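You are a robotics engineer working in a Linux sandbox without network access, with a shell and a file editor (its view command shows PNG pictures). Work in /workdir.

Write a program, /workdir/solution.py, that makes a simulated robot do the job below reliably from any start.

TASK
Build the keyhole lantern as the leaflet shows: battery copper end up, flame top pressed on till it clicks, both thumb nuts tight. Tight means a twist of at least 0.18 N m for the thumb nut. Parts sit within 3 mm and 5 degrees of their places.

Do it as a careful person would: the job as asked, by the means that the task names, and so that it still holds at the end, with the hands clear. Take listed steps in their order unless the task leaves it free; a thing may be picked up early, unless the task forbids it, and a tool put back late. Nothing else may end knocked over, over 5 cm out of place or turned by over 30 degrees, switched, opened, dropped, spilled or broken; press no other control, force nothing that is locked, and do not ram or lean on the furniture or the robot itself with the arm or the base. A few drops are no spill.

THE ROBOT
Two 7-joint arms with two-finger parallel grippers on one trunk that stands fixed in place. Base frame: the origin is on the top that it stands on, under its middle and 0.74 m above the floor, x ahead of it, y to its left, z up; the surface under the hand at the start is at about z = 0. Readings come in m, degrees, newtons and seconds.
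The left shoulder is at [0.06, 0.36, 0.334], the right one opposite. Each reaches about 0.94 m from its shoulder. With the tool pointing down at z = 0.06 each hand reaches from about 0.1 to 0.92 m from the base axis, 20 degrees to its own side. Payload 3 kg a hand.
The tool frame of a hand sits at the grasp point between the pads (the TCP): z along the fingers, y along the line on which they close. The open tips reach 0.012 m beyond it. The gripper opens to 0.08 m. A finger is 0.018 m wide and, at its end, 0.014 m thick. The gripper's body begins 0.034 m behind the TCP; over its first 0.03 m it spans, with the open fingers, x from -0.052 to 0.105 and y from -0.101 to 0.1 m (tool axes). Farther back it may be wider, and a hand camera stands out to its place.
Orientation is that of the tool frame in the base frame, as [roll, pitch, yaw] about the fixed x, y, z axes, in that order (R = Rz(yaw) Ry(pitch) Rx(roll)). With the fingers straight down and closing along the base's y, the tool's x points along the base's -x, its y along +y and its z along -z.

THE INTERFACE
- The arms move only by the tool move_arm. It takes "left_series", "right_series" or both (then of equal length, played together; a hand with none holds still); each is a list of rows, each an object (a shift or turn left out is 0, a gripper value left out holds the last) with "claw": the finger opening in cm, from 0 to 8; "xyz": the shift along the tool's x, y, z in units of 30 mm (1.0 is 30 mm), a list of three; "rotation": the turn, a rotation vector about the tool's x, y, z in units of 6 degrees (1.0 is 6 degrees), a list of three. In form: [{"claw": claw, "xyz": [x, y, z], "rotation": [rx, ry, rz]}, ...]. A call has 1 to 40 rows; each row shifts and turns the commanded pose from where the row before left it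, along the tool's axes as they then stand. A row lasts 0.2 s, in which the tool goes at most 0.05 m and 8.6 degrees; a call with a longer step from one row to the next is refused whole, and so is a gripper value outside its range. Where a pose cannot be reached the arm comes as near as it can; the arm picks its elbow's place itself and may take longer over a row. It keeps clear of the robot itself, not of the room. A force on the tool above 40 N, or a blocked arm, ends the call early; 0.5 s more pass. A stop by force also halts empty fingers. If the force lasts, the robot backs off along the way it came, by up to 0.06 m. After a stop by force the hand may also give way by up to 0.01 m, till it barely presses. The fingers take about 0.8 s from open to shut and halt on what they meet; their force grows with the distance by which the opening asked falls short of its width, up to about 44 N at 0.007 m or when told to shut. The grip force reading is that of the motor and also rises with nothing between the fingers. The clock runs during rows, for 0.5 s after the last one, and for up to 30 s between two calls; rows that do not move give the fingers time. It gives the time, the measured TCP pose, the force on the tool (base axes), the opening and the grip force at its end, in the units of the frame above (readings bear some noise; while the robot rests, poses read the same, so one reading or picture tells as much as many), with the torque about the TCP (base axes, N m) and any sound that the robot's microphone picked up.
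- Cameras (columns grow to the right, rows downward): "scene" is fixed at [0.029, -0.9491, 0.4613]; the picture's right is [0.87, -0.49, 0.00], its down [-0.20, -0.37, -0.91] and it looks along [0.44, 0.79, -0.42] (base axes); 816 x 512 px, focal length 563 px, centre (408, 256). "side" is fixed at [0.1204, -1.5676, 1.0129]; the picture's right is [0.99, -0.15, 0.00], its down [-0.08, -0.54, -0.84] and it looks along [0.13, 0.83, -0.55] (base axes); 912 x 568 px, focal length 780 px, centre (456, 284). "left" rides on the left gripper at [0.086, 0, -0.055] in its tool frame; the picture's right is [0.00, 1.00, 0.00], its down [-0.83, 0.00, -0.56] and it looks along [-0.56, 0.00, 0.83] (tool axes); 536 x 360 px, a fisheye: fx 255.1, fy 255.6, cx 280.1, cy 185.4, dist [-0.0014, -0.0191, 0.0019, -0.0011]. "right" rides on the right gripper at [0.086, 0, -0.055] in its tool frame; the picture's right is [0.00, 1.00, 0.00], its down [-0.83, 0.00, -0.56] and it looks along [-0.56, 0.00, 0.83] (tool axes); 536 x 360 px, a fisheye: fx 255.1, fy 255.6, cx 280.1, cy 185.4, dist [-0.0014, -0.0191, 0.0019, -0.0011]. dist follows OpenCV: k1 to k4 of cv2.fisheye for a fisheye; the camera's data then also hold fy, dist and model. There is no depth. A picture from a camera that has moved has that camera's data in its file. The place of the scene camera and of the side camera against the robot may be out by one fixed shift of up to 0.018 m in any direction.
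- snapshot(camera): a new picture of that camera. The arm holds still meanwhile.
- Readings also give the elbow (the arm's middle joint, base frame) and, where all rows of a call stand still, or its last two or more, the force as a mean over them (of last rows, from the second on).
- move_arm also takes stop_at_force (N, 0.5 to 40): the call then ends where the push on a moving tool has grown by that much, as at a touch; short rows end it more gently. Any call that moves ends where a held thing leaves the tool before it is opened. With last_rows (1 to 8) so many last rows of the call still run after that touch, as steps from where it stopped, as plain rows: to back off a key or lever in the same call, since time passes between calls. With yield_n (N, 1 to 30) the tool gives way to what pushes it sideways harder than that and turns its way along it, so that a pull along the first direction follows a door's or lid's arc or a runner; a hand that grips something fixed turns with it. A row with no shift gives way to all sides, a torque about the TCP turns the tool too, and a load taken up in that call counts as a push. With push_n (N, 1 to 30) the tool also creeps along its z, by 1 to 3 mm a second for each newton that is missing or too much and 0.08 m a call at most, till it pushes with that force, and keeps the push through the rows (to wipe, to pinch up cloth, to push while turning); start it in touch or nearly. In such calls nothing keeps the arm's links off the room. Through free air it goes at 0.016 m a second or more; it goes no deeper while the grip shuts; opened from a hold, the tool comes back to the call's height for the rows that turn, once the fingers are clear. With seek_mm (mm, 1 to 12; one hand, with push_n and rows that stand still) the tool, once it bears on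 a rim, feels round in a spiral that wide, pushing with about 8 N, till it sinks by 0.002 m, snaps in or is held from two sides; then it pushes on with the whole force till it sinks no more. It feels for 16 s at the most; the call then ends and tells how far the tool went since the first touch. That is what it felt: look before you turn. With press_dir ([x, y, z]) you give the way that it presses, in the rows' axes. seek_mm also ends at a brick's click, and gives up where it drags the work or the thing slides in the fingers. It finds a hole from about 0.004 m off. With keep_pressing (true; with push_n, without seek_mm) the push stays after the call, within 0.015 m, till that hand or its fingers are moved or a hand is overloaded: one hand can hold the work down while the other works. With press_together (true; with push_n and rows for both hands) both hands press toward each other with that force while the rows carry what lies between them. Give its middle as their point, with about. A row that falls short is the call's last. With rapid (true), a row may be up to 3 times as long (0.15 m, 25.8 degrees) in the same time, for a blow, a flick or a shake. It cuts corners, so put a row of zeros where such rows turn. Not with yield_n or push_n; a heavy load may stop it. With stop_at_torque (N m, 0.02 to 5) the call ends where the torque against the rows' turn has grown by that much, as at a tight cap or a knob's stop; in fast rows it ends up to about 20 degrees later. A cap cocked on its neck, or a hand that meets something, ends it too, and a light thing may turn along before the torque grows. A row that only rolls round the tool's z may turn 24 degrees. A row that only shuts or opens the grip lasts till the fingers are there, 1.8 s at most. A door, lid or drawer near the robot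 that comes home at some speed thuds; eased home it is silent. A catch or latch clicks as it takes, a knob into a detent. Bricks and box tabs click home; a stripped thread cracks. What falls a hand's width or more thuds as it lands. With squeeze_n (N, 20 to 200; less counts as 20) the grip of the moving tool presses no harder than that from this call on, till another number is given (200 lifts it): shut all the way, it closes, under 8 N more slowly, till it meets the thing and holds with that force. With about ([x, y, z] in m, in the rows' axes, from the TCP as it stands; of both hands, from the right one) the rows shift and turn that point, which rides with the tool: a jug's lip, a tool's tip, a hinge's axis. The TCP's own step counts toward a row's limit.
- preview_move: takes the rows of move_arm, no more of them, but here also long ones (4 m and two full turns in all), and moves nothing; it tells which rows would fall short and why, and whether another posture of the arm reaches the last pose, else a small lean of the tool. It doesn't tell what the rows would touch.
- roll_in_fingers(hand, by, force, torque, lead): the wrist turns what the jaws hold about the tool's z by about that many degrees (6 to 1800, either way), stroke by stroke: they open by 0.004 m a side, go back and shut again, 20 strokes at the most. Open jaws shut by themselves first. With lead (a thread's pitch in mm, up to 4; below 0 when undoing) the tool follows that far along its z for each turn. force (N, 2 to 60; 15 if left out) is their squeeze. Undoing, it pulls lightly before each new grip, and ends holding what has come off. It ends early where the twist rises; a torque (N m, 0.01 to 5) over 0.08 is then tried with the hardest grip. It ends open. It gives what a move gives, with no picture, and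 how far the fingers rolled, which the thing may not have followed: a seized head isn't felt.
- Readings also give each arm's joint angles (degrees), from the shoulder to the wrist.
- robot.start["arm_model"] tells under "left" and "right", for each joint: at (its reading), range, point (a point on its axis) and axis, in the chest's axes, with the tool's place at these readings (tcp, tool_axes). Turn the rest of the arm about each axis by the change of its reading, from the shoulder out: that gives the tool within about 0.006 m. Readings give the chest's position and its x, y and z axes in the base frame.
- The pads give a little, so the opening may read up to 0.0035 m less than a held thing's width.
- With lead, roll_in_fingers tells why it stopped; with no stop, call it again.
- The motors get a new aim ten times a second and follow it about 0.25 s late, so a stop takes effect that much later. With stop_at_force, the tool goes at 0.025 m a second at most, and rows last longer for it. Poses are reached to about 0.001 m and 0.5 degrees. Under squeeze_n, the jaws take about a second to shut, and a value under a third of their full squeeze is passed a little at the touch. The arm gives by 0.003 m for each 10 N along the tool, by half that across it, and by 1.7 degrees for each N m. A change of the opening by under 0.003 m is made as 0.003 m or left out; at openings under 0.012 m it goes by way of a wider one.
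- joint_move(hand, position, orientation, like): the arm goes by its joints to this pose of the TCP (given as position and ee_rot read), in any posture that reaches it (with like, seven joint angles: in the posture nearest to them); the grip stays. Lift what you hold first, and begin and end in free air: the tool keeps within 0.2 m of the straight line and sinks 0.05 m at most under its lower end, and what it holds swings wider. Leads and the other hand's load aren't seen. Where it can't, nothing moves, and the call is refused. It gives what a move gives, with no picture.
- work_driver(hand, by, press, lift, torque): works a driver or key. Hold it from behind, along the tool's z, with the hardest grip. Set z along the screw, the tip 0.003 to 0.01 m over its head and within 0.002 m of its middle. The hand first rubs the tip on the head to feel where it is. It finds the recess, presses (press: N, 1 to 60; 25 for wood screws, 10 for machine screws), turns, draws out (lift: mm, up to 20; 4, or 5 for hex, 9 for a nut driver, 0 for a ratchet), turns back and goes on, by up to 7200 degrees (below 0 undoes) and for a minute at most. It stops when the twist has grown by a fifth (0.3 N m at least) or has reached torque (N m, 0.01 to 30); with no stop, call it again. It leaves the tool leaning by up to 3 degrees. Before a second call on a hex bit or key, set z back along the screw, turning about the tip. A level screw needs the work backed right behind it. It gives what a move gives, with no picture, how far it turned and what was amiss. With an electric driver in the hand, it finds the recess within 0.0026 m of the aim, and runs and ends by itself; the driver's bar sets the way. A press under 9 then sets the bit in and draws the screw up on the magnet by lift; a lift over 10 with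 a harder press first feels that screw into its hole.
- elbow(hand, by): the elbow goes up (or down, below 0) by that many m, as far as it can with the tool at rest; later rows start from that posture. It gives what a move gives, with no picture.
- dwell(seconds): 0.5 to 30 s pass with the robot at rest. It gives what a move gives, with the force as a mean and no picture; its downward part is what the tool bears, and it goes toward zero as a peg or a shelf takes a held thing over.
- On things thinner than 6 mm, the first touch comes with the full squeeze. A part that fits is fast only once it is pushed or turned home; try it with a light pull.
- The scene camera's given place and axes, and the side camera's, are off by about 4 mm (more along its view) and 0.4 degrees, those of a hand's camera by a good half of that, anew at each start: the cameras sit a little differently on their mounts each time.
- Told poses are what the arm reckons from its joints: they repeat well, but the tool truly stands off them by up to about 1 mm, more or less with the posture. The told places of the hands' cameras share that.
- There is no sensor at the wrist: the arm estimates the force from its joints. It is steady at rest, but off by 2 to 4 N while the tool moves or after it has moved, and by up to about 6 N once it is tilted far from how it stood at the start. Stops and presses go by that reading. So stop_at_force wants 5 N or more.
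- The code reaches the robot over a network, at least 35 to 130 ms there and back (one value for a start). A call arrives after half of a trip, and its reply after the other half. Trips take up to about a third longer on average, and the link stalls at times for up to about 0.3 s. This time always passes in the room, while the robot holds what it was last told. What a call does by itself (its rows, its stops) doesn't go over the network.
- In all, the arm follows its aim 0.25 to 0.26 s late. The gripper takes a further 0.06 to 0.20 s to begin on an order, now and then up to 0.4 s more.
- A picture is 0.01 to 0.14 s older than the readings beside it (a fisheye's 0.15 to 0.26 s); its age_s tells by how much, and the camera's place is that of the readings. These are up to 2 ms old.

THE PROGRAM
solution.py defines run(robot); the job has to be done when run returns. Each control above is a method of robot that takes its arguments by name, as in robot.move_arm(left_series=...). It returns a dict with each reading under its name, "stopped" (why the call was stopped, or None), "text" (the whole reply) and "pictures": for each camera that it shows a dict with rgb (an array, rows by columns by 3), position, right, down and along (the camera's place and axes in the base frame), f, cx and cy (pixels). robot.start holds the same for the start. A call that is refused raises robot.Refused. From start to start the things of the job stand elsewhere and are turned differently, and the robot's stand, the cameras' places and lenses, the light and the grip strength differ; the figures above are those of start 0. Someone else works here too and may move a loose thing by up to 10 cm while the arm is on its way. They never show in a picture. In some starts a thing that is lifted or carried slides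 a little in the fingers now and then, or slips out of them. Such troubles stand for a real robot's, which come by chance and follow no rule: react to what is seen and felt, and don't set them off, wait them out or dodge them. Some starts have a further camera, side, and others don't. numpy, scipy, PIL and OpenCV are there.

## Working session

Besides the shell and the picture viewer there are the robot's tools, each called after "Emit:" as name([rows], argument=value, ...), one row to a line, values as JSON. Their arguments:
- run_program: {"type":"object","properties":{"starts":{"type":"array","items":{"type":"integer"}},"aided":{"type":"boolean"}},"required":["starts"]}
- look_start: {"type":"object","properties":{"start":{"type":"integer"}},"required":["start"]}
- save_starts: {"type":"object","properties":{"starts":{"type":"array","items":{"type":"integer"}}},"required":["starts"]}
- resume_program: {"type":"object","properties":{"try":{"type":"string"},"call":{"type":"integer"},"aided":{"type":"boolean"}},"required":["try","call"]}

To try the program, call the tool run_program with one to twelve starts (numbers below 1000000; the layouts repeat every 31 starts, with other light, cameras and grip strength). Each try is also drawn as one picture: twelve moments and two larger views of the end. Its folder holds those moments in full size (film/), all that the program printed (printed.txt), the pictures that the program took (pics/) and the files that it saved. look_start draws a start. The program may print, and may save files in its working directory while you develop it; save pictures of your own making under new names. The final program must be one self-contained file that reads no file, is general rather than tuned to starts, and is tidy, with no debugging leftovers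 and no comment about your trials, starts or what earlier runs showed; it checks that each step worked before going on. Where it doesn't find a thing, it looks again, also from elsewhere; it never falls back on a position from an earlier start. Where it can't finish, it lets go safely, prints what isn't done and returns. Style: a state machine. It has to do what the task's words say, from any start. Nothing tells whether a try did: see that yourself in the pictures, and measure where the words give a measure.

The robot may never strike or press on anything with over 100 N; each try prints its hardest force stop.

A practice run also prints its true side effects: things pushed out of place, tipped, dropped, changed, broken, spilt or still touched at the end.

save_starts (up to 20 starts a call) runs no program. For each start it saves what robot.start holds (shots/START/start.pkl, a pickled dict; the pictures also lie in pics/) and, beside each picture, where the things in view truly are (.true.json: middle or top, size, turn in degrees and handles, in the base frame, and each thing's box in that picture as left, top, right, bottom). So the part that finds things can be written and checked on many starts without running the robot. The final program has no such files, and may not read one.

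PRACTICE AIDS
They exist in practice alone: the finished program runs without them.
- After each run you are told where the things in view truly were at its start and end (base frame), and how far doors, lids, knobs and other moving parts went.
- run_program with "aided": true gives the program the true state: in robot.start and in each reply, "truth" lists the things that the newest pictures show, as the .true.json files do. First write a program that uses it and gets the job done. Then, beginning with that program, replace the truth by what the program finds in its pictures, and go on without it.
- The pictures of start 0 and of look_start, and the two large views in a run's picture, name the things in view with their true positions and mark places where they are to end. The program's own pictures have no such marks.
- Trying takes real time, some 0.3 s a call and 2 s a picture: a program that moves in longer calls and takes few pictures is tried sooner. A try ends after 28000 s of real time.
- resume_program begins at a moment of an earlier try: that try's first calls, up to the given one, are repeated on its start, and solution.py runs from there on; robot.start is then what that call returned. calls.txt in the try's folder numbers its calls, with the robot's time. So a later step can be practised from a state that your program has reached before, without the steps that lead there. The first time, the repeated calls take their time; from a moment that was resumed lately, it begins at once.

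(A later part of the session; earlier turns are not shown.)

```bash
cd /workdir && cat src/60_planning.py
```

```text
# ---------------------------------------------------------------- ways for the arms

LIMIT = 60.0        # the most that a way may cost for being crowded
CRUISE = 0.24       # how high the lowest point of hand and load travels
FRONT = 0.16        # how far before the stand the hands travel
STEEPEST = 61.0     # how far the fingers may lean from the upright
LENS = shift(0.0856, 0.0, -0.0546)
NO_LOAD = np.zeros((0, 3))
SHY = 22.0          # how many millimetres the arms keep from the robot of their own accord
TRUNK = (Thing(Shape(drum(22 + 2 * SHY, (60, 1000))), shift(0.015) @ turn('y', -13)),
         Thing(Shape(*(drum(132 + 2 * SHY, (0, 300), x=60, y=side * 360) for side in SIDES)), np.eye(4)))


def crowding(gap, comfort):
    """A cost that is 1 at the comfortable gap and grows fast below it."""
    return (comfort / np.maximum(gap, 1e-5)) ** 2


@dataclass
class Visit:
    """A way down to a tool pose: from a gate high up, along the fingers to a knee, and from there straight down."""
    gate: np.ndarray
    knee: np.ndarray
    tool: np.ndarray
    twist: float = 0.0      # how far the hand turns to either side when it is there
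    drawback: float = 0.0   # what it costs apart from crowding
    posture: np.ndarray = None
    cost: float = np.inf

    @classmethod
    def to(cls, tool, load, straight, twist=0.0, drawback=0.0):
        knee = raised(tool, straight)
        rise = max(CRUISE - transform(knee, np.vstack([load, [0, 0, 0.012]]))[:, 2].min(), 0.0)
        x, y = -tool[:2, 2] * min(rise, 0.15)
        if knee[0, 3] + x < FRONT:
            x, y = FRONT - knee[0, 3], 0.0
        return cls(shift(x, y, rise) @ knee, knee, tool, twist, drawback)

    @property
    def stages(self):
        return [self.gate, self.knee, self.tool, *(self.tool @ turn('z', side * self.twist) for side in SIDES if self.twist)]


class Room:
    """What one arm has to keep clear of, with the other in a given posture."""

    def __init__(self, world, arm, other, other_posture):
        self.arm, self.chain = arm, arm.chain
        self.fixtures = [world.stand, *TRUNK, *world.walls]
        self.cloud = np.vstack([-UP, *(thing.points() for thing in world.things[1:])])
        self.tree = cKDTree(self.cloud)
        self.other_balls = other.chain.balls(other_posture)[0], other.chain.ball_radii + SHY * MM
        self.picks = {}     # the best visit for each grasp that has been weighed

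    def wide_gaps(self, joints, tools, points):
        """For each posture, the room that the arm and the tool's points have from the fixtures and the robot."""
        links, balls, radii = self.chain.ball_links, self.chain.balls(joints), self.chain.ball_radii
        moving, trunk = (links >= 3) & (links < 7), links <= 2
        centres = np.concatenate([balls[:, moving], points @ tools[:, :3, :3].transpose(0, 2, 1) + tools[:, None, :3, 3]], axis=1)
        sizes = np.concatenate([radii[moving], np.zeros(len(points))])
        outer = np.concatenate([links[moving] == 6, np.ones(len(points), bool)])
        gaps = np.min([fixture.gap(centres.reshape(-1, 3)) for fixture in self.fixtures], axis=0).reshape(len(tools), -1)
        others, other_radii = self.other_balls
        gaps = np.minimum(gaps, (np.linalg.norm(centres[:, :, None] - others, axis=-1) - other_radii).min(axis=-1))
        own = np.linalg.norm(centres[:, outer, None] - balls[:, None, trunk], axis=-1) - radii[trunk]
        gaps[:, outer] = np.minimum(gaps[:, outer], own.min(axis=-1))
        arm = np.minimum(self.tree.query(balls[:, moving], distance_upper_bound=0.2)[0], balls[:, moving, 2]) - radii[moving]
        return np.minimum((gaps - sizes).min(axis=1), arm.min(axis=1))

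    def hand_cost(self, tool, opening):
        """How crowded the fingers and the rest of the hand are by the things on the bench."""
        hand = hand_shape(opening)
        points = transform(inverse(tool), self.cloud[self.cloud[:, 2] > tool[2, 3] - 0.04])
        points = points[hand.bounds.gap(points) < 0.02]
        gaps = np.array([solid.gap(points).min(initial=0.05) for solid in hand.solids])
        height = transform(tool, hand.hull[hand.hull[:, 2] < -0.03])[:, 2].min()
        return crowding(gaps[:FINGER_SOLIDS].min(), 3 * MM) + crowding(min(gaps[FINGER_SOLIDS:].min(), height), 5 * MM)

    def arm_costs(self, stages, opening):
        """For each run of tool poses: the posture at its start, and how crowded and cramped the arm gets on the way."""
        starts, reached = self.chain.postures(stages[:, 0])
        joints, costs, hull = starts, np.zeros(len(stages)), hand_shape(opening).hull
        for tools in stages.swapaxes(0, 1):
            joints, there = self.chain.solve(tools, joints, rounds=7)
            reached &= there
            costs = np.maximum(costs, crowding(self.wide_gaps(joints, tools, hull), 20 * MM) + crowding(self.chain.slack(joints), 10.0))
        return starts, np.where(reached, costs, np.inf)

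    def best_visit(self, visits, opening, load, limit=LIMIT):
        """The least crowded of the visits, with its posture and cost filled in."""
        best, hull = Visit(None, None, None), hand_shape(opening).hull
        visits = [visit for visit in visits if visit.drawback < limit and not self.arm.is_barred(visit.tool)]
        if not visits:
            return best
        gates, costs = self.arm_costs(np.array([visit.stages for visit in visits]), opening)
        costs += [visit.drawback for visit in visits]
        for index in np.argsort(costs):
            if costs[index] < min(best.cost, limit):
                visit = visits[index]
                cost = costs[index] + self.hand_cost(visit.tool, opening)
                if cost < min(best.cost, limit) and lean(visit.tool) < 175:
                    cost = max(cost, *(costs[index] + self.hand_cost(raised(visit.tool, up), opening) for up in (0.02, 0.04, 0.06)))
                    swept = np.vstack([transform(tool, np.vstack([load, hull])) for tool in glide(visit.knee, visit.gate, 0.02)])
                    cost += crowding(self.tree.query(swept, distance_upper_bound=0.1)[0].min(), 10 * MM)
                    cost += crowding(min(fixture.gap(swept).min() for fixture in self.fixtures), 5 * MM)
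                if cost < min(best.cost, limit):
                    best = replace(visit, posture=gates[index], cost=cost)
        return best

    def route_cost(self, postures, points):
        joints = np.vstack([np.linspace(before, after, 2 + int(np.abs(after - before).max() / 4))
                            for before, after in zip(postures, postures[1:])])
        tools = self.chain.tools(joints)
        swept = np.vstack([transform(tool, points) for tool in tools])
        low = min(self.tree.query(swept, distance_upper_bound=0.1)[0].min(), swept[:, 2].min() - 0.1)
        effort = np.abs(np.diff(postures, axis=0)).max(axis=1).sum() / 200 + 0.3 * len(postures)
        return effort + crowding(low, 30 * MM) + crowding(self.wide_gaps(joints, tools, points).min(), 30 * MM)

    def legs(self, start, end):
        """The joints' way from start to end, cut up till the tool keeps near a straight line on each leg."""
        places = self.chain.tools(np.linspace(start, end, 9))[:, :3, 3]
        bulge = np.linalg.norm(places - np.linspace(places[0], places[-1], 9), axis=1).max()
        if bulge < 0.09 and places[:, 2].min() > min(places[0, 2], places[-1, 2]) - 0.025:
            return [end]
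        return self.legs(start, (start + end) / 2) + self.legs((start + end) / 2, end)

    def route(self, start, end, points):
        """The postures by which the arm gets from start to end through free air."""
        ends = np.array([start, end])
        lifted, _ = self.chain.solve(raised(self.chain.tools(ends), 0.12), ends)
        hubs = [shift(x, y * self.arm.outward, 0.48) @ hand_down(0) for x, y in ((0.34, 0.1), (0.33, 0.4))]
        hubs, _ = self.chain.postures(np.array(hubs))
        hubs[:, 6] = ends[:, 6].mean()
        options = [[start, *via, end] for via in ([], lifted[:1], lifted[1:], lifted, hubs[:1], hubs[1:])]
        options += [[start, lifted[0], hub, lifted[1], end] for hub in hubs]
        strays = np.random.default_rng(0).normal(ends.mean(axis=0), (25, 15, 25, 20, 30, 25, 30), (150, 7))
        options += [[start, stray, end] for stray in strays[self.chain.slack(strays) > 5]]
        costs = []
        for option in options:
            costs.append(self.route_cost(np.array(option), points))
            if min(costs) < max(3, len(costs) / 3):
                break
        dbg('   route', len(costs), round(min(costs), 1))
        if min(costs) > 100:
            raise Refusal('no free way for the arm')
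        postures = options[np.argmin(costs)]
        return [leg for pair in zip(postures, postures[1:]) for leg in self.legs(*pair)]


# ---------------------------------------------------------------- how to take a part to its place

@dataclass
class Grasp:
    """A way to hold a part."""
    cost: float
    options: list       # tool poses, each with the part's pose in the tool's frame once the fingers have closed
    widths: tuple       # the least and the most millimetres that may lie between the pads
    roll: float = 0.0


@dataclass
class Plan:
    arm: Arm
    part: Thing
    goal: Step          # its step, or a stop on the bench on the way there
    seat: np.ndarray
    cost: float
    widths: tuple
    pick: Visit = None
    place: Visit = None
    reach: np.ndarray = None    # the tool's pose in the part's frame, before the fingers close
    grip: np.ndarray = None     # the part's pose in the tool's frame, once they have closed
    origin: np.ndarray = None   # where the part was taken up
    misses: int = 0             # how often it has not gone in, or not got tight
    threaded: bool = False      # whether it may have caught on its rod, so that the lantern would come along
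    thread: float = 0.0         # millimetres that it has yet to be screwed down
    mended: bool = False        # whether it has had a second go at its seat
    returning: bool = False     # whether it is on its way back to its origin

    def opening(self, margin):
        """The opening that leaves so many millimetres on each side of the part."""
        return min(OPEN, (max(self.widths) + 2 * margin) * MM)


def deepened(tool, part):
    """The tool's pose with the fingertips past its grasp point, but clear of what the part lies on."""
    return raised(tool, max(tool[2, 3] - 12 * MM, transform(part.pose, part.shape.hull)[:, 2].min() + 1.5 * MM) - tip_height(tool))


def grasps(part):
    """The proper ways to hold the part, upright ones first."""
    kind, twins, unturned = part.kind, part.kind.twins(part.pose), 90 * (lean(part.pose) > 110)
    slants = sorted(itertools.product(np.arange(-180, 180, 7.5), kind.rolls), key=lambda slant: np.hypot(slant[0], 4 * slant[1]))
    for (pitch, roll), (rank, (x, z)), facing in itertools.product(slants, enumerate(kind.holds), kind.facings):
        hold, options = kind.hold(x, z, facing, pitch), []
        for twin in twins:
            tool = twin @ hold
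            if abs(tool[2, 1]) < 0.12 and lean(tool) > 180 - STEEPEST:
                tool = deepened(tool, part)
                options.append((tool @ turn('x', roll), inverse(tool) @ twin))
                slant = max(180 - lean(tool), abs(pitch) - unturned)
        if options:
            yield Grasp((slant / 20) ** 2 + (roll / 5) ** 2 + rank, options, (kind.width, kind.width), roll)


def pinches(part):
    """Rough holds across any side of a part that has fallen over, good only for getting it out of a tight place."""
    twin = min(part.kind.twins(part.pose), key=lambda twin: abs(twin[2, 1]))
    for pitch, skew in itertools.product(range(-30, 46, 15), range(0, 360, 30)):
        tool = deepened(shift(*part.kind.middle(twin)) @ hand_down(heading(twin[:3, 2]) + skew, pitch), part)
        across = transform(inverse(tool), part.points())[:, 1]
        tools = [shift(*unit(tool[:2, 0]) * aside * MM) @ tool @ shift(y=(across.min() + across.max()) / 2) for aside in (0, -4, 4)]
        if np.ptp(across) < OPEN - 8 * MM:
            yield Grasp(12 + 10 * (skew % 90 > 0) + (pitch / 20) ** 2, [(tool, inverse(tool) @ twin) for tool in tools],
                        (12, round(np.ptp(across) / MM)))


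def trouble_left(where):
    """What it will cost to stand a part up that lies so."""
    return np.interp(lean(where), (0, 20, 30, 180), (0, 2, 13, 28))


def put_downs(goal, seat, grip):
    """The visits that would bring a part in the given grip to its seat."""
    load = transform(grip, goal.kind.shape.hull)
    tools = goal.poses(seat) @ inverse(grip)
    short = goal.short(tools[0])
    straight = (goal.depth + goal.hover) * MM + 0.02 - short
    if goal.twist:
        # The strokes clear the handle only with the camera along it, and the rod shows best from outside.
        return [Visit.to(raised(tool, short), load, straight, goal.twist, 2 - 2 * tool[:3, 0] @ seat[:3, 0]) for tool in tools
                if lean(tool) > 172 and abs(tool[:3, 1] @ seat[:3, 1]) > 0.997]
    steepest = 32 if goal.depth and goal.kind.stands else STEEPEST
    tools = [tool for tool in tools if abs(tool[2, 1]) < 0.15 and lean(tool) > 180 - steepest]
    return [Visit.to(raised(tool, short), load, straight, drawback=trouble_left(tool @ grip)) for tool in tools]


def placing(room, plan, limit=LIMIT):
    """The best of the plan's put-downs."""
    load = transform(plan.grip, plan.part.shape.hull)
    return room.best_visit(put_downs(plan.goal, plan.seat, plan.grip), plan.opening(4), load, min(limit, LIMIT))


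def picking(room, plan, grasp):
    """The best visit for taking the plan's part up in that grasp."""
    part, (tool, grip) = plan.part, grasp.options[0]
    if (key := (part, grasp.widths, tool.tobytes())) not in room.picks:
        load, straight = transform(grip, part.shape.hull), max(0.06, tool[2, 3] + 0.03 - part.pose[2, 3] * part.kind.stands)
        room.picks[key] = room.best_visit([Visit.to(tool, load, straight) for tool, _ in grasp.options], plan.opening(6), load)
    return room.picks[key]


def cheapest_plan(rooms, part, goal, seat, limit):
    """The best plan under the limit for taking the part to the seat; with no goal, only for taking it up."""
    best, rough = None, part.kind.tumbles and 20 < lean(part.pose) < 160 and (not goal or goal.bearings)
    for grasp, room in itertools.product([*grasps(part), *(pinches(part) if rough else ())], rooms):
        if grasp.cost > limit or np.linalg.norm(part.pose[:3, 3] - room.chain.shoulder) > 0.92:
            continue
        plan = Plan(room.arm, part, goal, seat, grasp.cost, grasp.widths)
        plan.pick = picking(room, plan, grasp)
        plan.cost += plan.pick.cost
        if plan.cost < limit:
            plan.grip = next(grip for tool, grip in grasp.options if np.array_equal(tool, plan.pick.tool))
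            plan.reach = inverse(plan.grip) @ turn('x', grasp.roll)
            plan.cost += placing(room, plan, limit - plan.cost).cost if goal else 0.0
        if plan.cost < limit:
            best, limit = plan, plan.cost
    return best


class Planner:
    """Chooses the next part to move, the arm for it and the grasp."""

    DETOUR = 8.0        # the cost of standing a part on a clear spot on its way
    NEAR = 0.25         # how near things have to be to get in each other's way

    def __init__(self, world, arms):
        self.world, self.arms = world, arms

    def rooms(self, world):
        return [Room(world, arm, other, other.berth_posture) for arm, other in (self.arms, self.arms[::-1])]

    def clear_spots(self, part, shunned):
        """The few places on the bench with most room around them, in easy reach and far from the shunned things."""
        others = np.vstack([thing.points() for thing in [*self.world.things, self.world.walls[1]] if thing is not part])
        spots = np.array(list(itertools.product(np.arange(0.18, 0.6, 0.02), np.arange(-0.58, 0.59, 0.02))))
        reach = np.min([np.linalg.norm(spots - arm.chain.shoulder[:2], axis=1) for arm in self.arms], axis=0)
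        spots = spots[(reach > 0.32) & [self.world.on_bench(shift(*spot), 0.1) for spot in spots]]
        spots = spots[[all(distance(shift(*spot), thing.pose) > self.NEAR for thing in shunned) for spot in spots]]
        room = cKDTree(others[:, :2]).query(spots)[0] - np.linalg.norm(part.shape.bounds.half[:2])
        room = np.minimum(room, 0.11) - 0.03 * np.linalg.norm(spots - part.pose[:2, 3], axis=1)
        chosen = []
        for spot in spots[np.argsort(-room)][:np.count_nonzero(room > 0)]:
            if len(chosen) < 6 and all(np.linalg.norm(spot - other) > 0.09 for other in chosen):
                chosen.append(spot)
        return [shift(*spot) for spot in chosen]

    @staticmethod
    def bearings(rooms, kind, spot):
        """The headings in which a part that lies on the spot is easy to grip aslant, as it has to be to stand it up."""
        yaws, hold = np.arange(0, 360, 22.5), kind.lying(ON_SIDE) @ kind.hold(*kind.holds[0], pitch=45)
        tools = np.array([spot @ turn('z', yaw) @ hold for yaw in yaws])
        stages = np.array([Visit.to(tool, NO_LOAD, 0.06).stages for tool in tools])
        costs = np.min([room.arm_costs(stages, OPEN)[1] for room in rooms], axis=0)
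        return yaws[costs + [rooms[0].hand_cost(raised(tool, 0.01), OPEN) for tool in tools] < 3].tolist()

    def detour(self, rooms, part, limit, shunned=()):
        """The best plan for putting the part on a clear spot: upright, or else so that the next grip can stand it up."""
        if limit <= 0 or not part.kind.stands or not (pick := cheapest_plan(rooms, part, None, None, limit)):
            return None
        best, spots = None, self.clear_spots(part, shunned)
        for lying, spot in itertools.product((False, True) if lean(part.pose) > 20 else (False,), spots):
            if pick.cost + lying * trouble_left(ON_SIDE) < limit:
                goal = stopover(part, self.bearings(rooms, part.kind, spot) if lying else ())
                if plan := cheapest_plan(rooms, part, goal, spot, limit):
                    best, limit = plan, plan.cost - 1.5
        return best

    def rescue(self, rooms, step):
        """A plan for moving out a part that the step would shut in, if there is one."""
        ahead = copy(self.world)
        ahead.built = {**self.world.built, step: Thing(step.kind.shape, self.world.seat(step))}
        later = self.rooms(ahead)
        for part in self.world.loose:
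            if part.kind.holds and part.kind is not step.kind and distance(part.pose, ahead.base.pose) < self.NEAR:
                if cheapest_plan(later, part, None, None, 3.0):
                    continue
                now = cheapest_plan(rooms, part, None, None, LIMIT)
                if now and not cheapest_plan(later, part, None, None, now.cost + 3):
                    if plan := self.detour(rooms, part, now.cost + 10, [ahead.base]):
                        return plan
        return None

    def errand(self, rooms, part, step, visits, opening):
        """The best plan for one of the visits with an empty hand."""
        found = [(room.best_visit(visits, opening, NO_LOAD), room.arm) for room in rooms]
        visit, arm = min(found, key=lambda pair: pair[0].cost)
        plan = Plan(arm, part, step, self.world.seat(step), visit.cost, (step.kind.width,) * 2, place=visit, grip=step.kind.plain_grip)
        return plan if plan.cost < LIMIT else None

    def inspection(self, part, step):
        """The best plan for a close, slanting look at the part."""
        place, visits = part.kind.middle(part.pose), []
        for height, pitch, yaw in itertools.product((0.06, 0.12, 0.2), (0, 15, 30), range(0, 360, 20)):
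            tool = shift(*place) @ hand_down(yaw, pitch) @ shift(z=-height - part.shape.bounds.half[2])
            if not any(thing.hides((tool @ LENS)[:3, 3], place[None], 4 * MM)[0] for thing in self.world.things if thing is not part):
                visits.append(Visit.to(tool, NO_LOAD, 0.02, drawback=60 * height))
        return self.errand(self.rooms(self.world), part, step, visits, OPEN)

    def fetch(self, rooms, step, parts, limit):
        """The best plan for bringing one of the parts to the step's seat, or to a clear spot on the way there."""
        best = None
        for part in parts:
            if plan := cheapest_plan(rooms, part, step, self.world.seat(step), limit):
                best, limit = plan, plan.cost - 0.5
        for part in parts:
            if plan := self.detour(rooms, part, limit - self.DETOUR):
                best = replace(plan, cost=plan.cost + self.DETOUR)
                limit = best.cost
        return best

    def make_way(self, rooms, step, parts, limit):
        """A plan for moving out a thing without which one of the parts could be had under the limit, if there is one."""
        def remoteness(thing):
            return min((distance(thing.pose, part.pose) for part in parts), default=np.inf)

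        cleared = copy(self.world)
        for other in sorted(self.world.loose, key=remoteness):
            if other.kind.holds and other.kind.stands and 0 < remoteness(other) < self.NEAR:
                cleared.loose = [thing for thing in cleared.loose if thing is not other]
                if self.fetch(self.rooms(cleared), step, parts, limit) and (plan := self.detour(rooms, other, limit, parts)):
                    return plan
        return None

    def next_plan(self, step):
        rooms = self.rooms(self.world)
        if step in self.world.built:
            visits = put_downs(step, self.world.seat(step), step.kind.plain_grip)
            return self.errand(rooms, self.world.built[step], step, visits, (step.kind.width + 8) * MM)
        if plan := self.rescue(rooms, step):
            return plan
        parts = [thing for thing in self.world.loose if thing.kind is step.kind]
        allowance = min((trouble_left(part.pose) for part in parts), default=0.0)
        plan = self.fetch(rooms, step, parts, LIMIT + allowance)
        cost = plan.cost if plan else LIMIT + allowance
        if cost > 2 * (self.DETOUR + allowance):
            plan = self.make_way(rooms, step, parts, cost - self.DETOUR / 2) or plan
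        return plan
```

```bash
cd /workdir && cat src/70_builder.py
```

```text
# ---------------------------------------------------------------- the job

LOOKOUTS = ((0.27, 0.50, 20, -30), (0.20, 0.52, 70, -25), (0.40, 0.28, -50, -30), (0.20, 0.14, -20, -30), (0.42, 0.04, -110, -30))
SIDESTEPS = ((0, 0, 0), (0.05, -0.06, 35), (-0.03, 0.06, -35))      # how the lookouts move when a part is not found
FEELERS = ((0, 0), (1.3, 0), (0, 1.3), (-1.3, 0), (0, -1.3))       # millimetres to the side at which a fit is tried again
PATIENCE = 36       # how many plans and setbacks a step may have
PITCH = 1.0         # millimetres that a nut goes down in one turn
TIGHT = 0.2         # N m; a little over what the leaflet asks for
NUT_SQUEEZE = 32    # N; the pads slip on the nut before its thread can come to harm
BRINK = 3 * MM      # how far above its fit a part gets its last look


class State(Enum):
    WITHDRAW = auto()
    SURVEY = auto()
    INSPECT = auto()
    CHOOSE = auto()
    APPROACH = auto()
    GRASP = auto()
    CARRY = auto()
    ALIGN = auto()
    INSERT = auto()
    RETRY = auto()
    PRESS = auto()
    ENGAGE = auto()
    TUG = auto()
    REVISIT = auto()
    SCREW = auto()
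    TIGHTEN = auto()
    RELEASE = auto()
    SETTLE = auto()
    TAMP = auto()
    CHECK = auto()
    RECOVER = auto()
    FINISH = auto()
    END = auto()


class Builder:
    """The state machine: each state is the method of its name, and returns the next state."""

    def __init__(self, robot):
        self.link = Link(robot)
        self.arms = [Arm(self.link, side) for side in ('left', 'right')]
        self.world = World()
        self.planner = Planner(self.world, self.arms)
        self.steps = leaflet_steps()
        self.plan = None
        self.visit = None       # the way down that the working hand is on
        self.views = []
        self.offset = np.eye(4)     # how the hand stands against the lantern, compared with its readings
        self.fastened = set()       # the steps whose parts have clicked or are tight
        self.attempts = Counter()
        self.vain_surveys = 0       # since a part was last taken up

    @property
    def step(self):
        """The first step whose part is not in its place; after these, a nut that is yet to be tightened."""
        slack = min(filter(self.is_slack, reversed(self.steps)), key=self.attempts.__getitem__, default=None)
        return next((step for step in self.steps if step not in self.world.built), slack)

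    def run(self, state=State.WITHDRAW):
        while state is not State.END:
            dbg(state.name, self.plan.part.kind.name if self.plan else '')
            try:
                state = getattr(self, state.name.lower())()
            except Trouble as trouble:
                dbg('TROUBLE', trouble)
                print(f'{state.name.lower()}: {trouble}')
                self.attempts[self.step] += 1
                state = State.RECOVER if self.attempts[self.step] < PATIENCE + 4 else State.END
        undone = [step.name for step in self.steps if step not in self.world.built or self.is_slack(step)]
        print('Not done: ' + ', '.join(undone) if undone else 'The lantern is built.')

    def is_slack(self, step):
        return step.kind in (FLAME, NUT) and step not in self.fastened

    # ------------------------------------------------------------ moving about

    def room(self, arm):
        other = next(other for other in self.arms if other is not arm)
        return Room(self.world, arm, other, other.joints)

    def travel(self, arm, target, posture, load=NO_LOAD):
        legs = self.room(arm).route(arm.joints, posture, np.vstack([hand_shape(round(arm.opening, 2)).hull, load]))
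        for leg in legs[:-1]:
            arm.swing(arm.chain.tools(leg)[0], leg)
        arm.swing(target, posture)

    def arrive(self, arm, visit, load=NO_LOAD):
        """Goes to the visit's gate, and tells whether the arm can go on from there."""
        self.park(other for other in self.arms if other is not arm)
        try:
            self.travel(arm, visit.gate, visit.posture, load)
            if arm.can_play(visit.stages[1:]):
                self.visit = visit
                return True
        except Refusal as refusal:
            dbg('   refused', refusal)
        dbg('   barred')
        arm.barred.append(visit.tool)
        return False

    def leave(self):
        """Takes the working hand back up through the gate that it came by."""
        if self.visit:
            arm, knee, gate = self.plan.arm, self.visit.knee, self.visit.gate
            arm.move(raised(arm.aim, max(knee[2, 3] - arm.aim[2, 3], 0)), raised(gate, max(CRUISE + 0.02 - gate[2, 3], 0)))
            self.visit = None

    def park(self, arms):
        for arm in arms:
            if distance(arm.tool, arm.berth) > 0.01:
                self.travel(arm, arm.berth, arm.berth_posture)

    # ------------------------------------------------------------ looking

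    def withdraw(self):
        """Draws both hands up and away from the wall, which they may start close to."""
        for arm in self.arms:
            inward = (arm.chain.shoulder - arm.aim[:3, 3])[:2]
            back = unit(inward) * np.clip(np.linalg.norm(inward) - 0.36, 0.0, 0.3)
            arm.move(shift(*back / 3, 0.38 - arm.aim[2, 3]) @ arm.aim, shift(*back, 0.42 - arm.aim[2, 3]) @ arm.aim)
        return State.SURVEY

    def survey(self):
        views, lookouts = [], np.add(LOOKOUTS, [*SIDESTEPS[self.vain_surveys % len(SIDESTEPS)], 0])
        for arm in self.arms:
            self.park(other for other in self.arms if other is not arm)
            tools = np.array([shift(x, y * arm.outward, 0.41) @ hand_down(yaw * arm.outward, pitch) @ inverse(LENS)
                              for x, y, yaw, pitch in lookouts])
            postures, reached = arm.chain.postures(tools)
            usable = reached & (self.room(arm).wide_gaps(postures, tools, hand_shape(OPEN).hull) > 0.03)
            dbg('lookouts', usable)
            own = []
            arm.grip(OPEN)
            for tool, posture in zip(tools[usable], postures[usable]):
                self.travel(arm, tool, posture)
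                own.append(arm.look())
            if not self.world.base:
                arm.camera.align(own)
                arm.camera.balance(own)
            views += own
        self.world.take_stock(views, self.step)
        self.vain_surveys += 1
        dbg('stock', [(thing.kind.name, show(thing.pose)) for thing in self.world.things[1:]])
        dbg('mounts', [tw(arm.camera.mount) for arm in self.arms])
        return State.CHOOSE

    def inspect(self):
        """Takes a close look at a place where the survey had only an inkling of the step's part."""
        world, step = self.world, self.step
        part = world.hunches[step.kind].pop(0)
        wanted = part in world.loose or world.missing(part.kind) and world.is_free(part)
        plan = self.plan = self.planner.inspection(part, step) if wanted else None
        if plan and self.arrive(plan.arm, plan.place):
            plan.arm.move(plan.place.knee, plan.place.tool, opening=OPEN)
            score = world.examine(part, [plan.arm.look()])
            dbg('   inspected', round(score, 2), show(part.pose), truth_of(part))
            if score < World.SURE:
                world.loose.remove(part)
            self.leave()
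        return State.CHOOSE

    # ------------------------------------------------------------ taking a part up

    def choose(self):
        step, world = self.step, self.world
        if step is None or self.attempts[step] >= PATIENCE:
            return State.FINISH
        for part in world.loose:
            if world.sits(part, step) and not self.is_slack(step):
                world.loose.remove(part)
                world.built[step] = part
                return State.CHOOSE
        if world.hunches.get(step.kind):
            return State.INSPECT
        self.attempts[step] += step not in world.built
        self.plan = self.planner.next_plan(step) if world.base else None
        if self.plan is None:
            for arm in self.arms:
                arm.barred.clear()
            raise Trouble(f'no way found to bring the {step.name}')
        dbg('plan', self.plan.goal.name, self.plan.arm.side, show((self.plan.pick or self.plan.place).tool), round(self.plan.cost, 1))
        return State.REVISIT if step in world.built else State.APPROACH

    def approach(self):
        plan, arm, part = self.plan, self.plan.arm, self.plan.part
        expected = part.pose = plan.pick.tool @ inverse(plan.reach)
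        arm.grip(plan.opening(6))
        if not self.arrive(arm, plan.pick):
            return State.CHOOSE
        arm.move(plan.pick.knee, raised(plan.pick.tool, 0.05))
        self.views = [arm.look()]
        self.locate(self.world.examine)
        if lean(inverse(expected) @ part.pose) < 12:
            return State.GRASP
        self.leave()
        return State.CHOOSE

    def locate(self, fitting):
        part, before = self.plan.part, self.plan.part.pose
        score = fitting(part, self.views)
        dbg('   located', tw(inverse(before) @ part.pose), round(score, 2), truth_of(part))
        if score < 0.25:
            raise Trouble(f'the {part.kind.name} is not where it was')

    def grasp(self):
        plan, arm, part = self.plan, self.plan.arm, self.plan.part
        arm.move(raised(part.pose @ plan.reach, 0.045))
        for height in (8 * MM, 0.0):
            if arm.feel(raised(part.pose @ plan.reach, height)) and distance(arm.tool, part.pose @ plan.reach) > 2 * MM:
                arm.barred.append(plan.pick.tool)
                raise Trouble(f'the hand met something on its way to the {part.kind.name}')
            if height:
                self.views.append(arm.look())
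                self.locate(self.world.refit)
        arm.grip(0)
        dbg('   width', arm.opening, arm.reading('finger_force'), arm.reading('ft_force'))
        if not self.holding():
            raise Trouble(f'the fingers did not close on the {part.kind.name}')
        miss = twist_between(np.eye(4), inverse(arm.tool) @ part.pose @ plan.reach)
        plan.grip = nudged(np.eye(4), miss * [1, 0, 1, 0, 1, 0]) @ plan.grip
        plan.origin, self.vain_surveys = part.pose, 0
        self.world.loose.remove(part)
        dbg('   gripped', np.round(miss * [1000, 1000, 1000, 57, 57, 57], 2), probe(self))
        self.leave()
        return State.CARRY

    # ------------------------------------------------------------ bringing it to its seat

    def carry(self):
        plan, arm = self.plan, self.plan.arm
        plan.place = placing(self.room(arm), plan)
        dbg('   place', show(plan.place.tool), round(plan.place.cost, 1))
        if plan.place.cost > LIMIT:
            raise Trouble(f'no way to put the {plan.part.kind.name} down')
        if not self.arrive(arm, plan.place, transform(plan.grip, plan.part.kind.shape.hull)):
            return State.CARRY
        self.offset = np.eye(4)
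        self.world.tried.add(plan.goal)
        return State.ALIGN

    def tool_at(self, height, yaw=0.0):
        """The tool pose that holds the part this high above its seat, and turned by the yaw."""
        plan = self.plan
        seat = self.world.seat(plan.goal) if plan.goal in self.steps else plan.seat
        twin = min(plan.goal.poses(seat), key=lambda twin: angle_between(twin, plan.place.tool @ plan.grip))
        return inverse(self.offset) @ raised(twin, height) @ turn('z', yaw) @ inverse(plan.grip)

    def holding(self):
        """Whether the fingers are shut on something as wide as the part."""
        arm, (least, most) = self.plan.arm, self.plan.widths
        return arm.reading('finger_force') > 8 and least - 3.5 < arm.opening / MM < most + 1.5

    def sight(self):
        """Measures how the part lies in the fingers and where the hand stands against the lantern."""
        plan, arm, part, world = self.plan, self.plan.arm, self.plan.part, self.world
        view = arm.look()
        if not self.holding():
            raise Trouble(f'the {part.kind.name} has slipped out of the fingers')
        plan.grip = seen_grip(part.shape, plan.grip, view, world.things)
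        part.pose = view.tool @ plan.grip
        dbg('   sighted', truth_of(part))
        if plan.goal in self.steps:
            self.register(view, [*world.things, part], [world.built[guide] for guide in plan.goal.guides])

    def register(self, view, scene, loose):
        unknowns = [Unknown(view, 'drift', spread(1.0, 0.1)), *(resting(thing, spread((0.4, 0.4, 0.2), (0.2, 0.2, 0.5))) for thing in loose)]
        told = view.pose
        fit(self.world.lantern, [view], scene, unknowns, (4, 3, 2))
        self.offset = view.pose @ inverse(told)
        dbg('   drift', np.round((self.offset @ view.tool - view.tool)[:3, 3] * 1000, 2), tw(view.drift)[3:], [np.round(u.twist * [1000, 1000, 1000, 57, 57, 57], 1) for u in unknowns[1:]])

    def align(self):
        plan, arm, goal = self.plan, self.plan.arm, self.plan.goal
        depth = goal.depth * MM
        arm.move(plan.place.knee, self.tool_at(depth + goal.hover * MM) @ shift(-goal.aside * MM))
        self.sight()
        arm.move(self.tool_at(depth + goal.hover * MM))
        if not depth:
            return State.INSERT
        met = arm.feel(self.tool_at(depth + 3 * BRINK))
        if not met and not goal.aside:
            self.sight()
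        if met or arm.feel(self.tool_at(depth + BRINK)):
            raise Trouble(f'the {plan.part.kind.name} met something above its seat')
        return State.ENGAGE if goal.twist else State.INSERT

    def height_left(self):
        return self.plan.arm.tool[2, 3] - self.tool_at(0.0)[2, 3]

    def insert(self):
        arm, goal = self.plan.arm, self.plan.goal
        self.link.sounds = ''
        short = goal.short(self.tool_at(0.0))
        arm.feel(self.tool_at(short or -2 * MM), 8, 2 * MM if goal.depth < 30 else 4 * MM)
        dbg('   inserted', self.plan.misses, round(self.height_left() * 1000, 1), round(short * 1000, 1), tw(inverse(self.tool_at(0.0)) @ arm.tool), probe(self))
        if self.height_left() > short + goal.slack * MM:
            return State.RETRY
        return State.PRESS if goal.kind is FLAME and goal in self.steps else State.RELEASE

    def retry(self):
        """Lifts a part that has missed its fit, sights it anew and tries a little to one side."""
        plan, arm, depth = self.plan, self.plan.arm, self.plan.goal.depth * MM
        if plan.misses == len(FEELERS):
            raise Trouble(f'the {plan.goal.name} does not go in')
        arm.move(raised(arm.aim, depth + 4 * BRINK - self.height_left()), self.tool_at(depth + 4 * BRINK))
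        self.sight()
        self.offset = self.offset @ shift(*np.multiply(FEELERS[plan.misses], MM))
        plan.misses += 1
        arm.feel(self.tool_at(depth + BRINK))
        return State.ENGAGE if plan.goal.twist else State.INSERT

    def press(self):
        arm = self.plan.arm
        for push in (24, 30, 30):
            arm.play([arm.aim] * 10, push_n=push, press_dir=(arm.aim[:3, :3].T @ -UP).tolist())
            dbg('   pressed', push, round(self.height_left() * 1000, 1), arm.reading('ft_force'), self.link.sounds)
            arm.aim = arm.tool
            if 'snap' in self.link.sounds or 'click' in self.link.sounds:
                self.fastened.add(self.plan.goal)
                return State.RELEASE
        raise Trouble('the flame top does not click')

    def engage(self):
        """Sets the nut on the tip of its rod and starts it."""
        plan, arm, goal = self.plan, self.plan.arm, self.plan.goal
        height = (goal.depth - 1.2) * MM
        arm.feel(self.tool_at(height), 12, 0.7 * MM)
        dbg('   set on', round(self.height_left() * 1000, 2), arm.reading('ft_force'), probe(self))
        if self.height_left() > (goal.depth + goal.slack) * MM:
            return State.RETRY
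        plan.threaded = True
        arm.move(*(self.tool_at(height, yaw) for yaw in np.linspace(0, -goal.twist, 9)[1:]))
        return State.TUG

    def tug(self):
        """Tries the nut with a light pull before letting go: if it has caught the thread, it does not rise on its rod."""
        plan, arm, goal = self.plan, self.plan.arm, self.plan.goal
        rest = raised(arm.aim, MM)
        arm.move(self.tool_at((goal.depth + 3.5) * MM, -goal.twist))
        self.sight()
        dbg('   tugged', round(self.height_left() * 1000, 2), round((arm.tool - arm.aim)[2, 3] * 1000, 2), arm.reading('ft_force'))
        if self.height_left() > (goal.depth + 2.2) * MM:
            plan.threaded = False
            return State.RETRY
        arm.move(rest)
        arm.grip(plan.opening(2.5))
        self.register(arm.look(), [*self.world.things, plan.part], [])
        plan.grip, plan.misses, plan.thread = NUT.plain_grip, 0, goal.depth
        return State.SCREW

    def revisit(self):
        """Brings the empty hand down round a nut that is on its rod."""
        plan, arm = self.plan, self.plan.arm
        if not self.arrive(arm, plan.place):
            return State.CHOOSE
        self.offset = np.eye(4)
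        arm.move(plan.place.knee, self.tool_at(0.035), opening=plan.opening(4))
        self.register(arm.look(), self.world.things, [])
        if arm.feel(self.tool_at(plan.goal.short(self.tool_at(0.0)))):
            raise Trouble(f'the hand met something on its way to the {plan.goal.name}')
        plan.thread = PITCH
        return State.SCREW

    def surround(self, roll):
        """Puts the open fingers round the nut on its rod, rolled by so many degrees."""
        plan, arm = self.plan, self.plan.arm
        target = self.tool_at(max((plan.thread - 1) * MM, plan.goal.short(self.tool_at(0.0))), -roll)
        if distance(arm.tool, target) > 0.8 * MM or angle_between(arm.tool, target) > 2:
            arm.aim = arm.tool
            arm.move(target, opening=plan.opening(2.5))

    def screw(self):
        """Runs the nut down its rod, in strokes short enough to keep off the handle.

        Till the other nut is on, it stays a turn short of the handle, or it would lever the roof up.
        After that it gets a turn to spare, in which the pads slip.
        """
        plan, arm, goal, built = self.plan, self.plan.arm, self.plan.goal, self.world.built
        alone = any(step not in built for step in self.steps if step is not goal)
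        stroke = 2 * goal.twist
        while plan.thread > PITCH * (1.1 if alone else -0.9):
            self.surround(-goal.twist)
            arm.roll(stroke, 0, squeeze_n=NUT_SQUEEZE)
            dbg('   stroke', round(plan.thread, 2), arm.reading('ft_torque'), arm.reading('ft_force'), arm.reading('finger_force'), tw(inverse(arm.aim) @ arm.tool)[5])
            if not self.holding():
                built.pop(goal, None)
                raise Trouble(f'the {goal.name} has left its rod')
            built[goal], plan.part.pose = plan.part, self.world.seat(goal)
            arm.roll(-stroke, plan.opening(2.5), squeeze_n=200)
            dbg('   back', arm.reading('ft_torque'), tw(inverse(arm.aim) @ arm.tool)[5])
            plan.thread -= PITCH * stroke / 360
        return State.RELEASE if alone else State.TIGHTEN

    def tighten(self):
        """Tries the nut with the twist that it has to bear. If it gives, it gets another turn."""
        plan, arm = self.plan, self.plan.arm
        for force in (20, NUT_SQUEEZE):
            self.surround(-25)
            if arm.wrench(50, force, TIGHT, PITCH):
                dbg('   tight', plan.misses, probe(self))
                self.fastened.add(plan.goal)
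                return State.RELEASE
        if plan.misses == 2:
            arm.barred.append(plan.place.tool)
            raise Trouble(f'the {plan.goal.name} does not get tight')
        plan.thread, plan.misses = 0.0, plan.misses + 1
        return State.SCREW

    def release(self):
        plan, arm = self.plan, self.plan.arm
        plan.seat = self.offset @ self.tool_at(0.0) @ plan.grip
        arm.grip(plan.opening(4), squeeze_n=200)
        arm.move(raised(arm.aim, 0.045))
        return State.CHECK if plan.goal in self.steps else State.SETTLE

    def settle(self):
        """Sees how a part that was left on the bench has come to rest."""
        plan, part = self.plan, self.plan.part
        part.pose, self.views = plan.seat, [plan.arm.look()]
        self.locate(self.world.examine)
        self.leave()
        return State.SURVEY if plan.returning else State.CHOOSE

    def seen_pose(self):
        """Where the part that was let go is seen, at its seat or near it; None if it is not there."""
        plan, kind, view, world = self.plan, self.plan.part.kind, self.plan.arm.look(), copy(self.world)
        world.built = {step: part for step, part in world.built.items() if part is not plan.part}
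        plan.part.pose = plan.seat
        self.register(view, [*world.things, plan.part], [])
        part, score = world.best_of(kind, [plan.seat], [view], spread(1, (0.4, 0.4, 1)))
        if score < World.PLAIN:
            poses = [raised(where, up * MM) for up in range(0, 33, 4) for where in [plan.seat, *leanings(plan.seat)[::5]]]
            other, better = world.best_of(kind, poses, [view], LEANING)
            dbg('   else', round(score, 2), round(better, 2), other and tw(inverse(plan.seat) @ other.pose))
            if better > max(score + 0.15, World.SURE):
                part, score = other, better
        if part and abs((part.pose - plan.seat)[2, 3]) < 1.5 * MM:
            part = world.best_of(kind, [plan.seat], [view], spread((1, 1, 0.03), (0.2, 0.2, 1)))[0] or part
        dbg('   checked', part and tw(inverse(plan.seat) @ part.pose), round(score, 2), part and truth_of(part))
        return part.pose if score > 0.25 else None

    def check(self):
        """Sees that the part sits in its seat. If it stands too high, it gets tamped or screwed down once more."""
        plan, goal, world, where = self.plan, self.plan.goal, self.world, self.seen_pose()
        if where is None:
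            raise Trouble(f'the {plan.part.kind.name} is not seen where it was put')
        plan.part.pose = where
        aside, above = np.linalg.norm((where - plan.seat)[:2, 3]), (where - plan.seat)[2, 3]
        if max(aside, above) < SNUG:
            world.built[goal] = plan.part
        elif aside < SNUG and not plan.mended and (goal.twist or plan.part.shape.crown):
            plan.mended, plan.thread = True, min(above / MM, goal.depth)
            return State.SCREW if goal.twist else State.TAMP
        elif goal in world.built:
            self.fastened.discard(goal)
            raise Trouble(f'the {goal.name} has not gone down its rod')
        else:
            world.loose.append(plan.part)
            raise Trouble(f'the {goal.name} does not sit in its place')
        self.leave()
        return State.CHOOSE

    def tamp(self):
        """Pushes the part home with shut fingers, a little to the inside so as to keep off the rods."""
        plan, arm, part = self.plan, self.plan.arm, self.plan.part
        top = transform(inverse(self.offset) @ plan.seat, UP * part.shape.crown)
        inward = 0.1 * (self.world.base.pose[:3, 3] - top)[:2]
        tool = shift(*inward) @ shift(*top) @ hand_down(heading(-arm.aim[:3, 0])) @ shift(z=-12 * MM)
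        lookout = arm.aim
        arm.move(raised(tool, 0.04))
        arm.grip(0)
        arm.feel(raised(tool, -6 * MM), 18, 2 * MM)
        dbg('   tamped', arm.opening, round((arm.tool - tool)[2, 3] * 1000, 1))
        arm.move(raised(tool, 0.04), lookout)
        arm.grip(plan.opening(4))
        return State.CHECK

    def recover(self):
        """Gets the hand clear. A part that it still holds goes back to where it came from."""
        plan = self.plan
        if plan and plan.origin is not None and not plan.threaded and self.holding():
            if not plan.returning:
                kind, plan.seat, plan.misses, plan.returning = plan.part.kind, plan.origin, 0, True
                plan.goal = Step(kind.name, kind, None, 0, slack=15) if kind.stands else Step(kind.name, kind, None, 16)
                self.leave()
                return State.CARRY
            plan.arm.feel(raised(plan.arm.aim, -tip_height(plan.arm.aim)))
        if plan:
            plan.arm.grip(max(plan.arm.opening, plan.opening(4)), squeeze_n=200)
            self.leave()
        self.plan = None
        hopeful = self.attempts[self.step] < PATIENCE and self.vain_surveys < 2 * len(SIDESTEPS)
        return State.SURVEY if hopeful else State.FINISH

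    def finish(self):
        self.park(self.arms)
        return State.END


def run(robot):
    Builder(robot).run()
```

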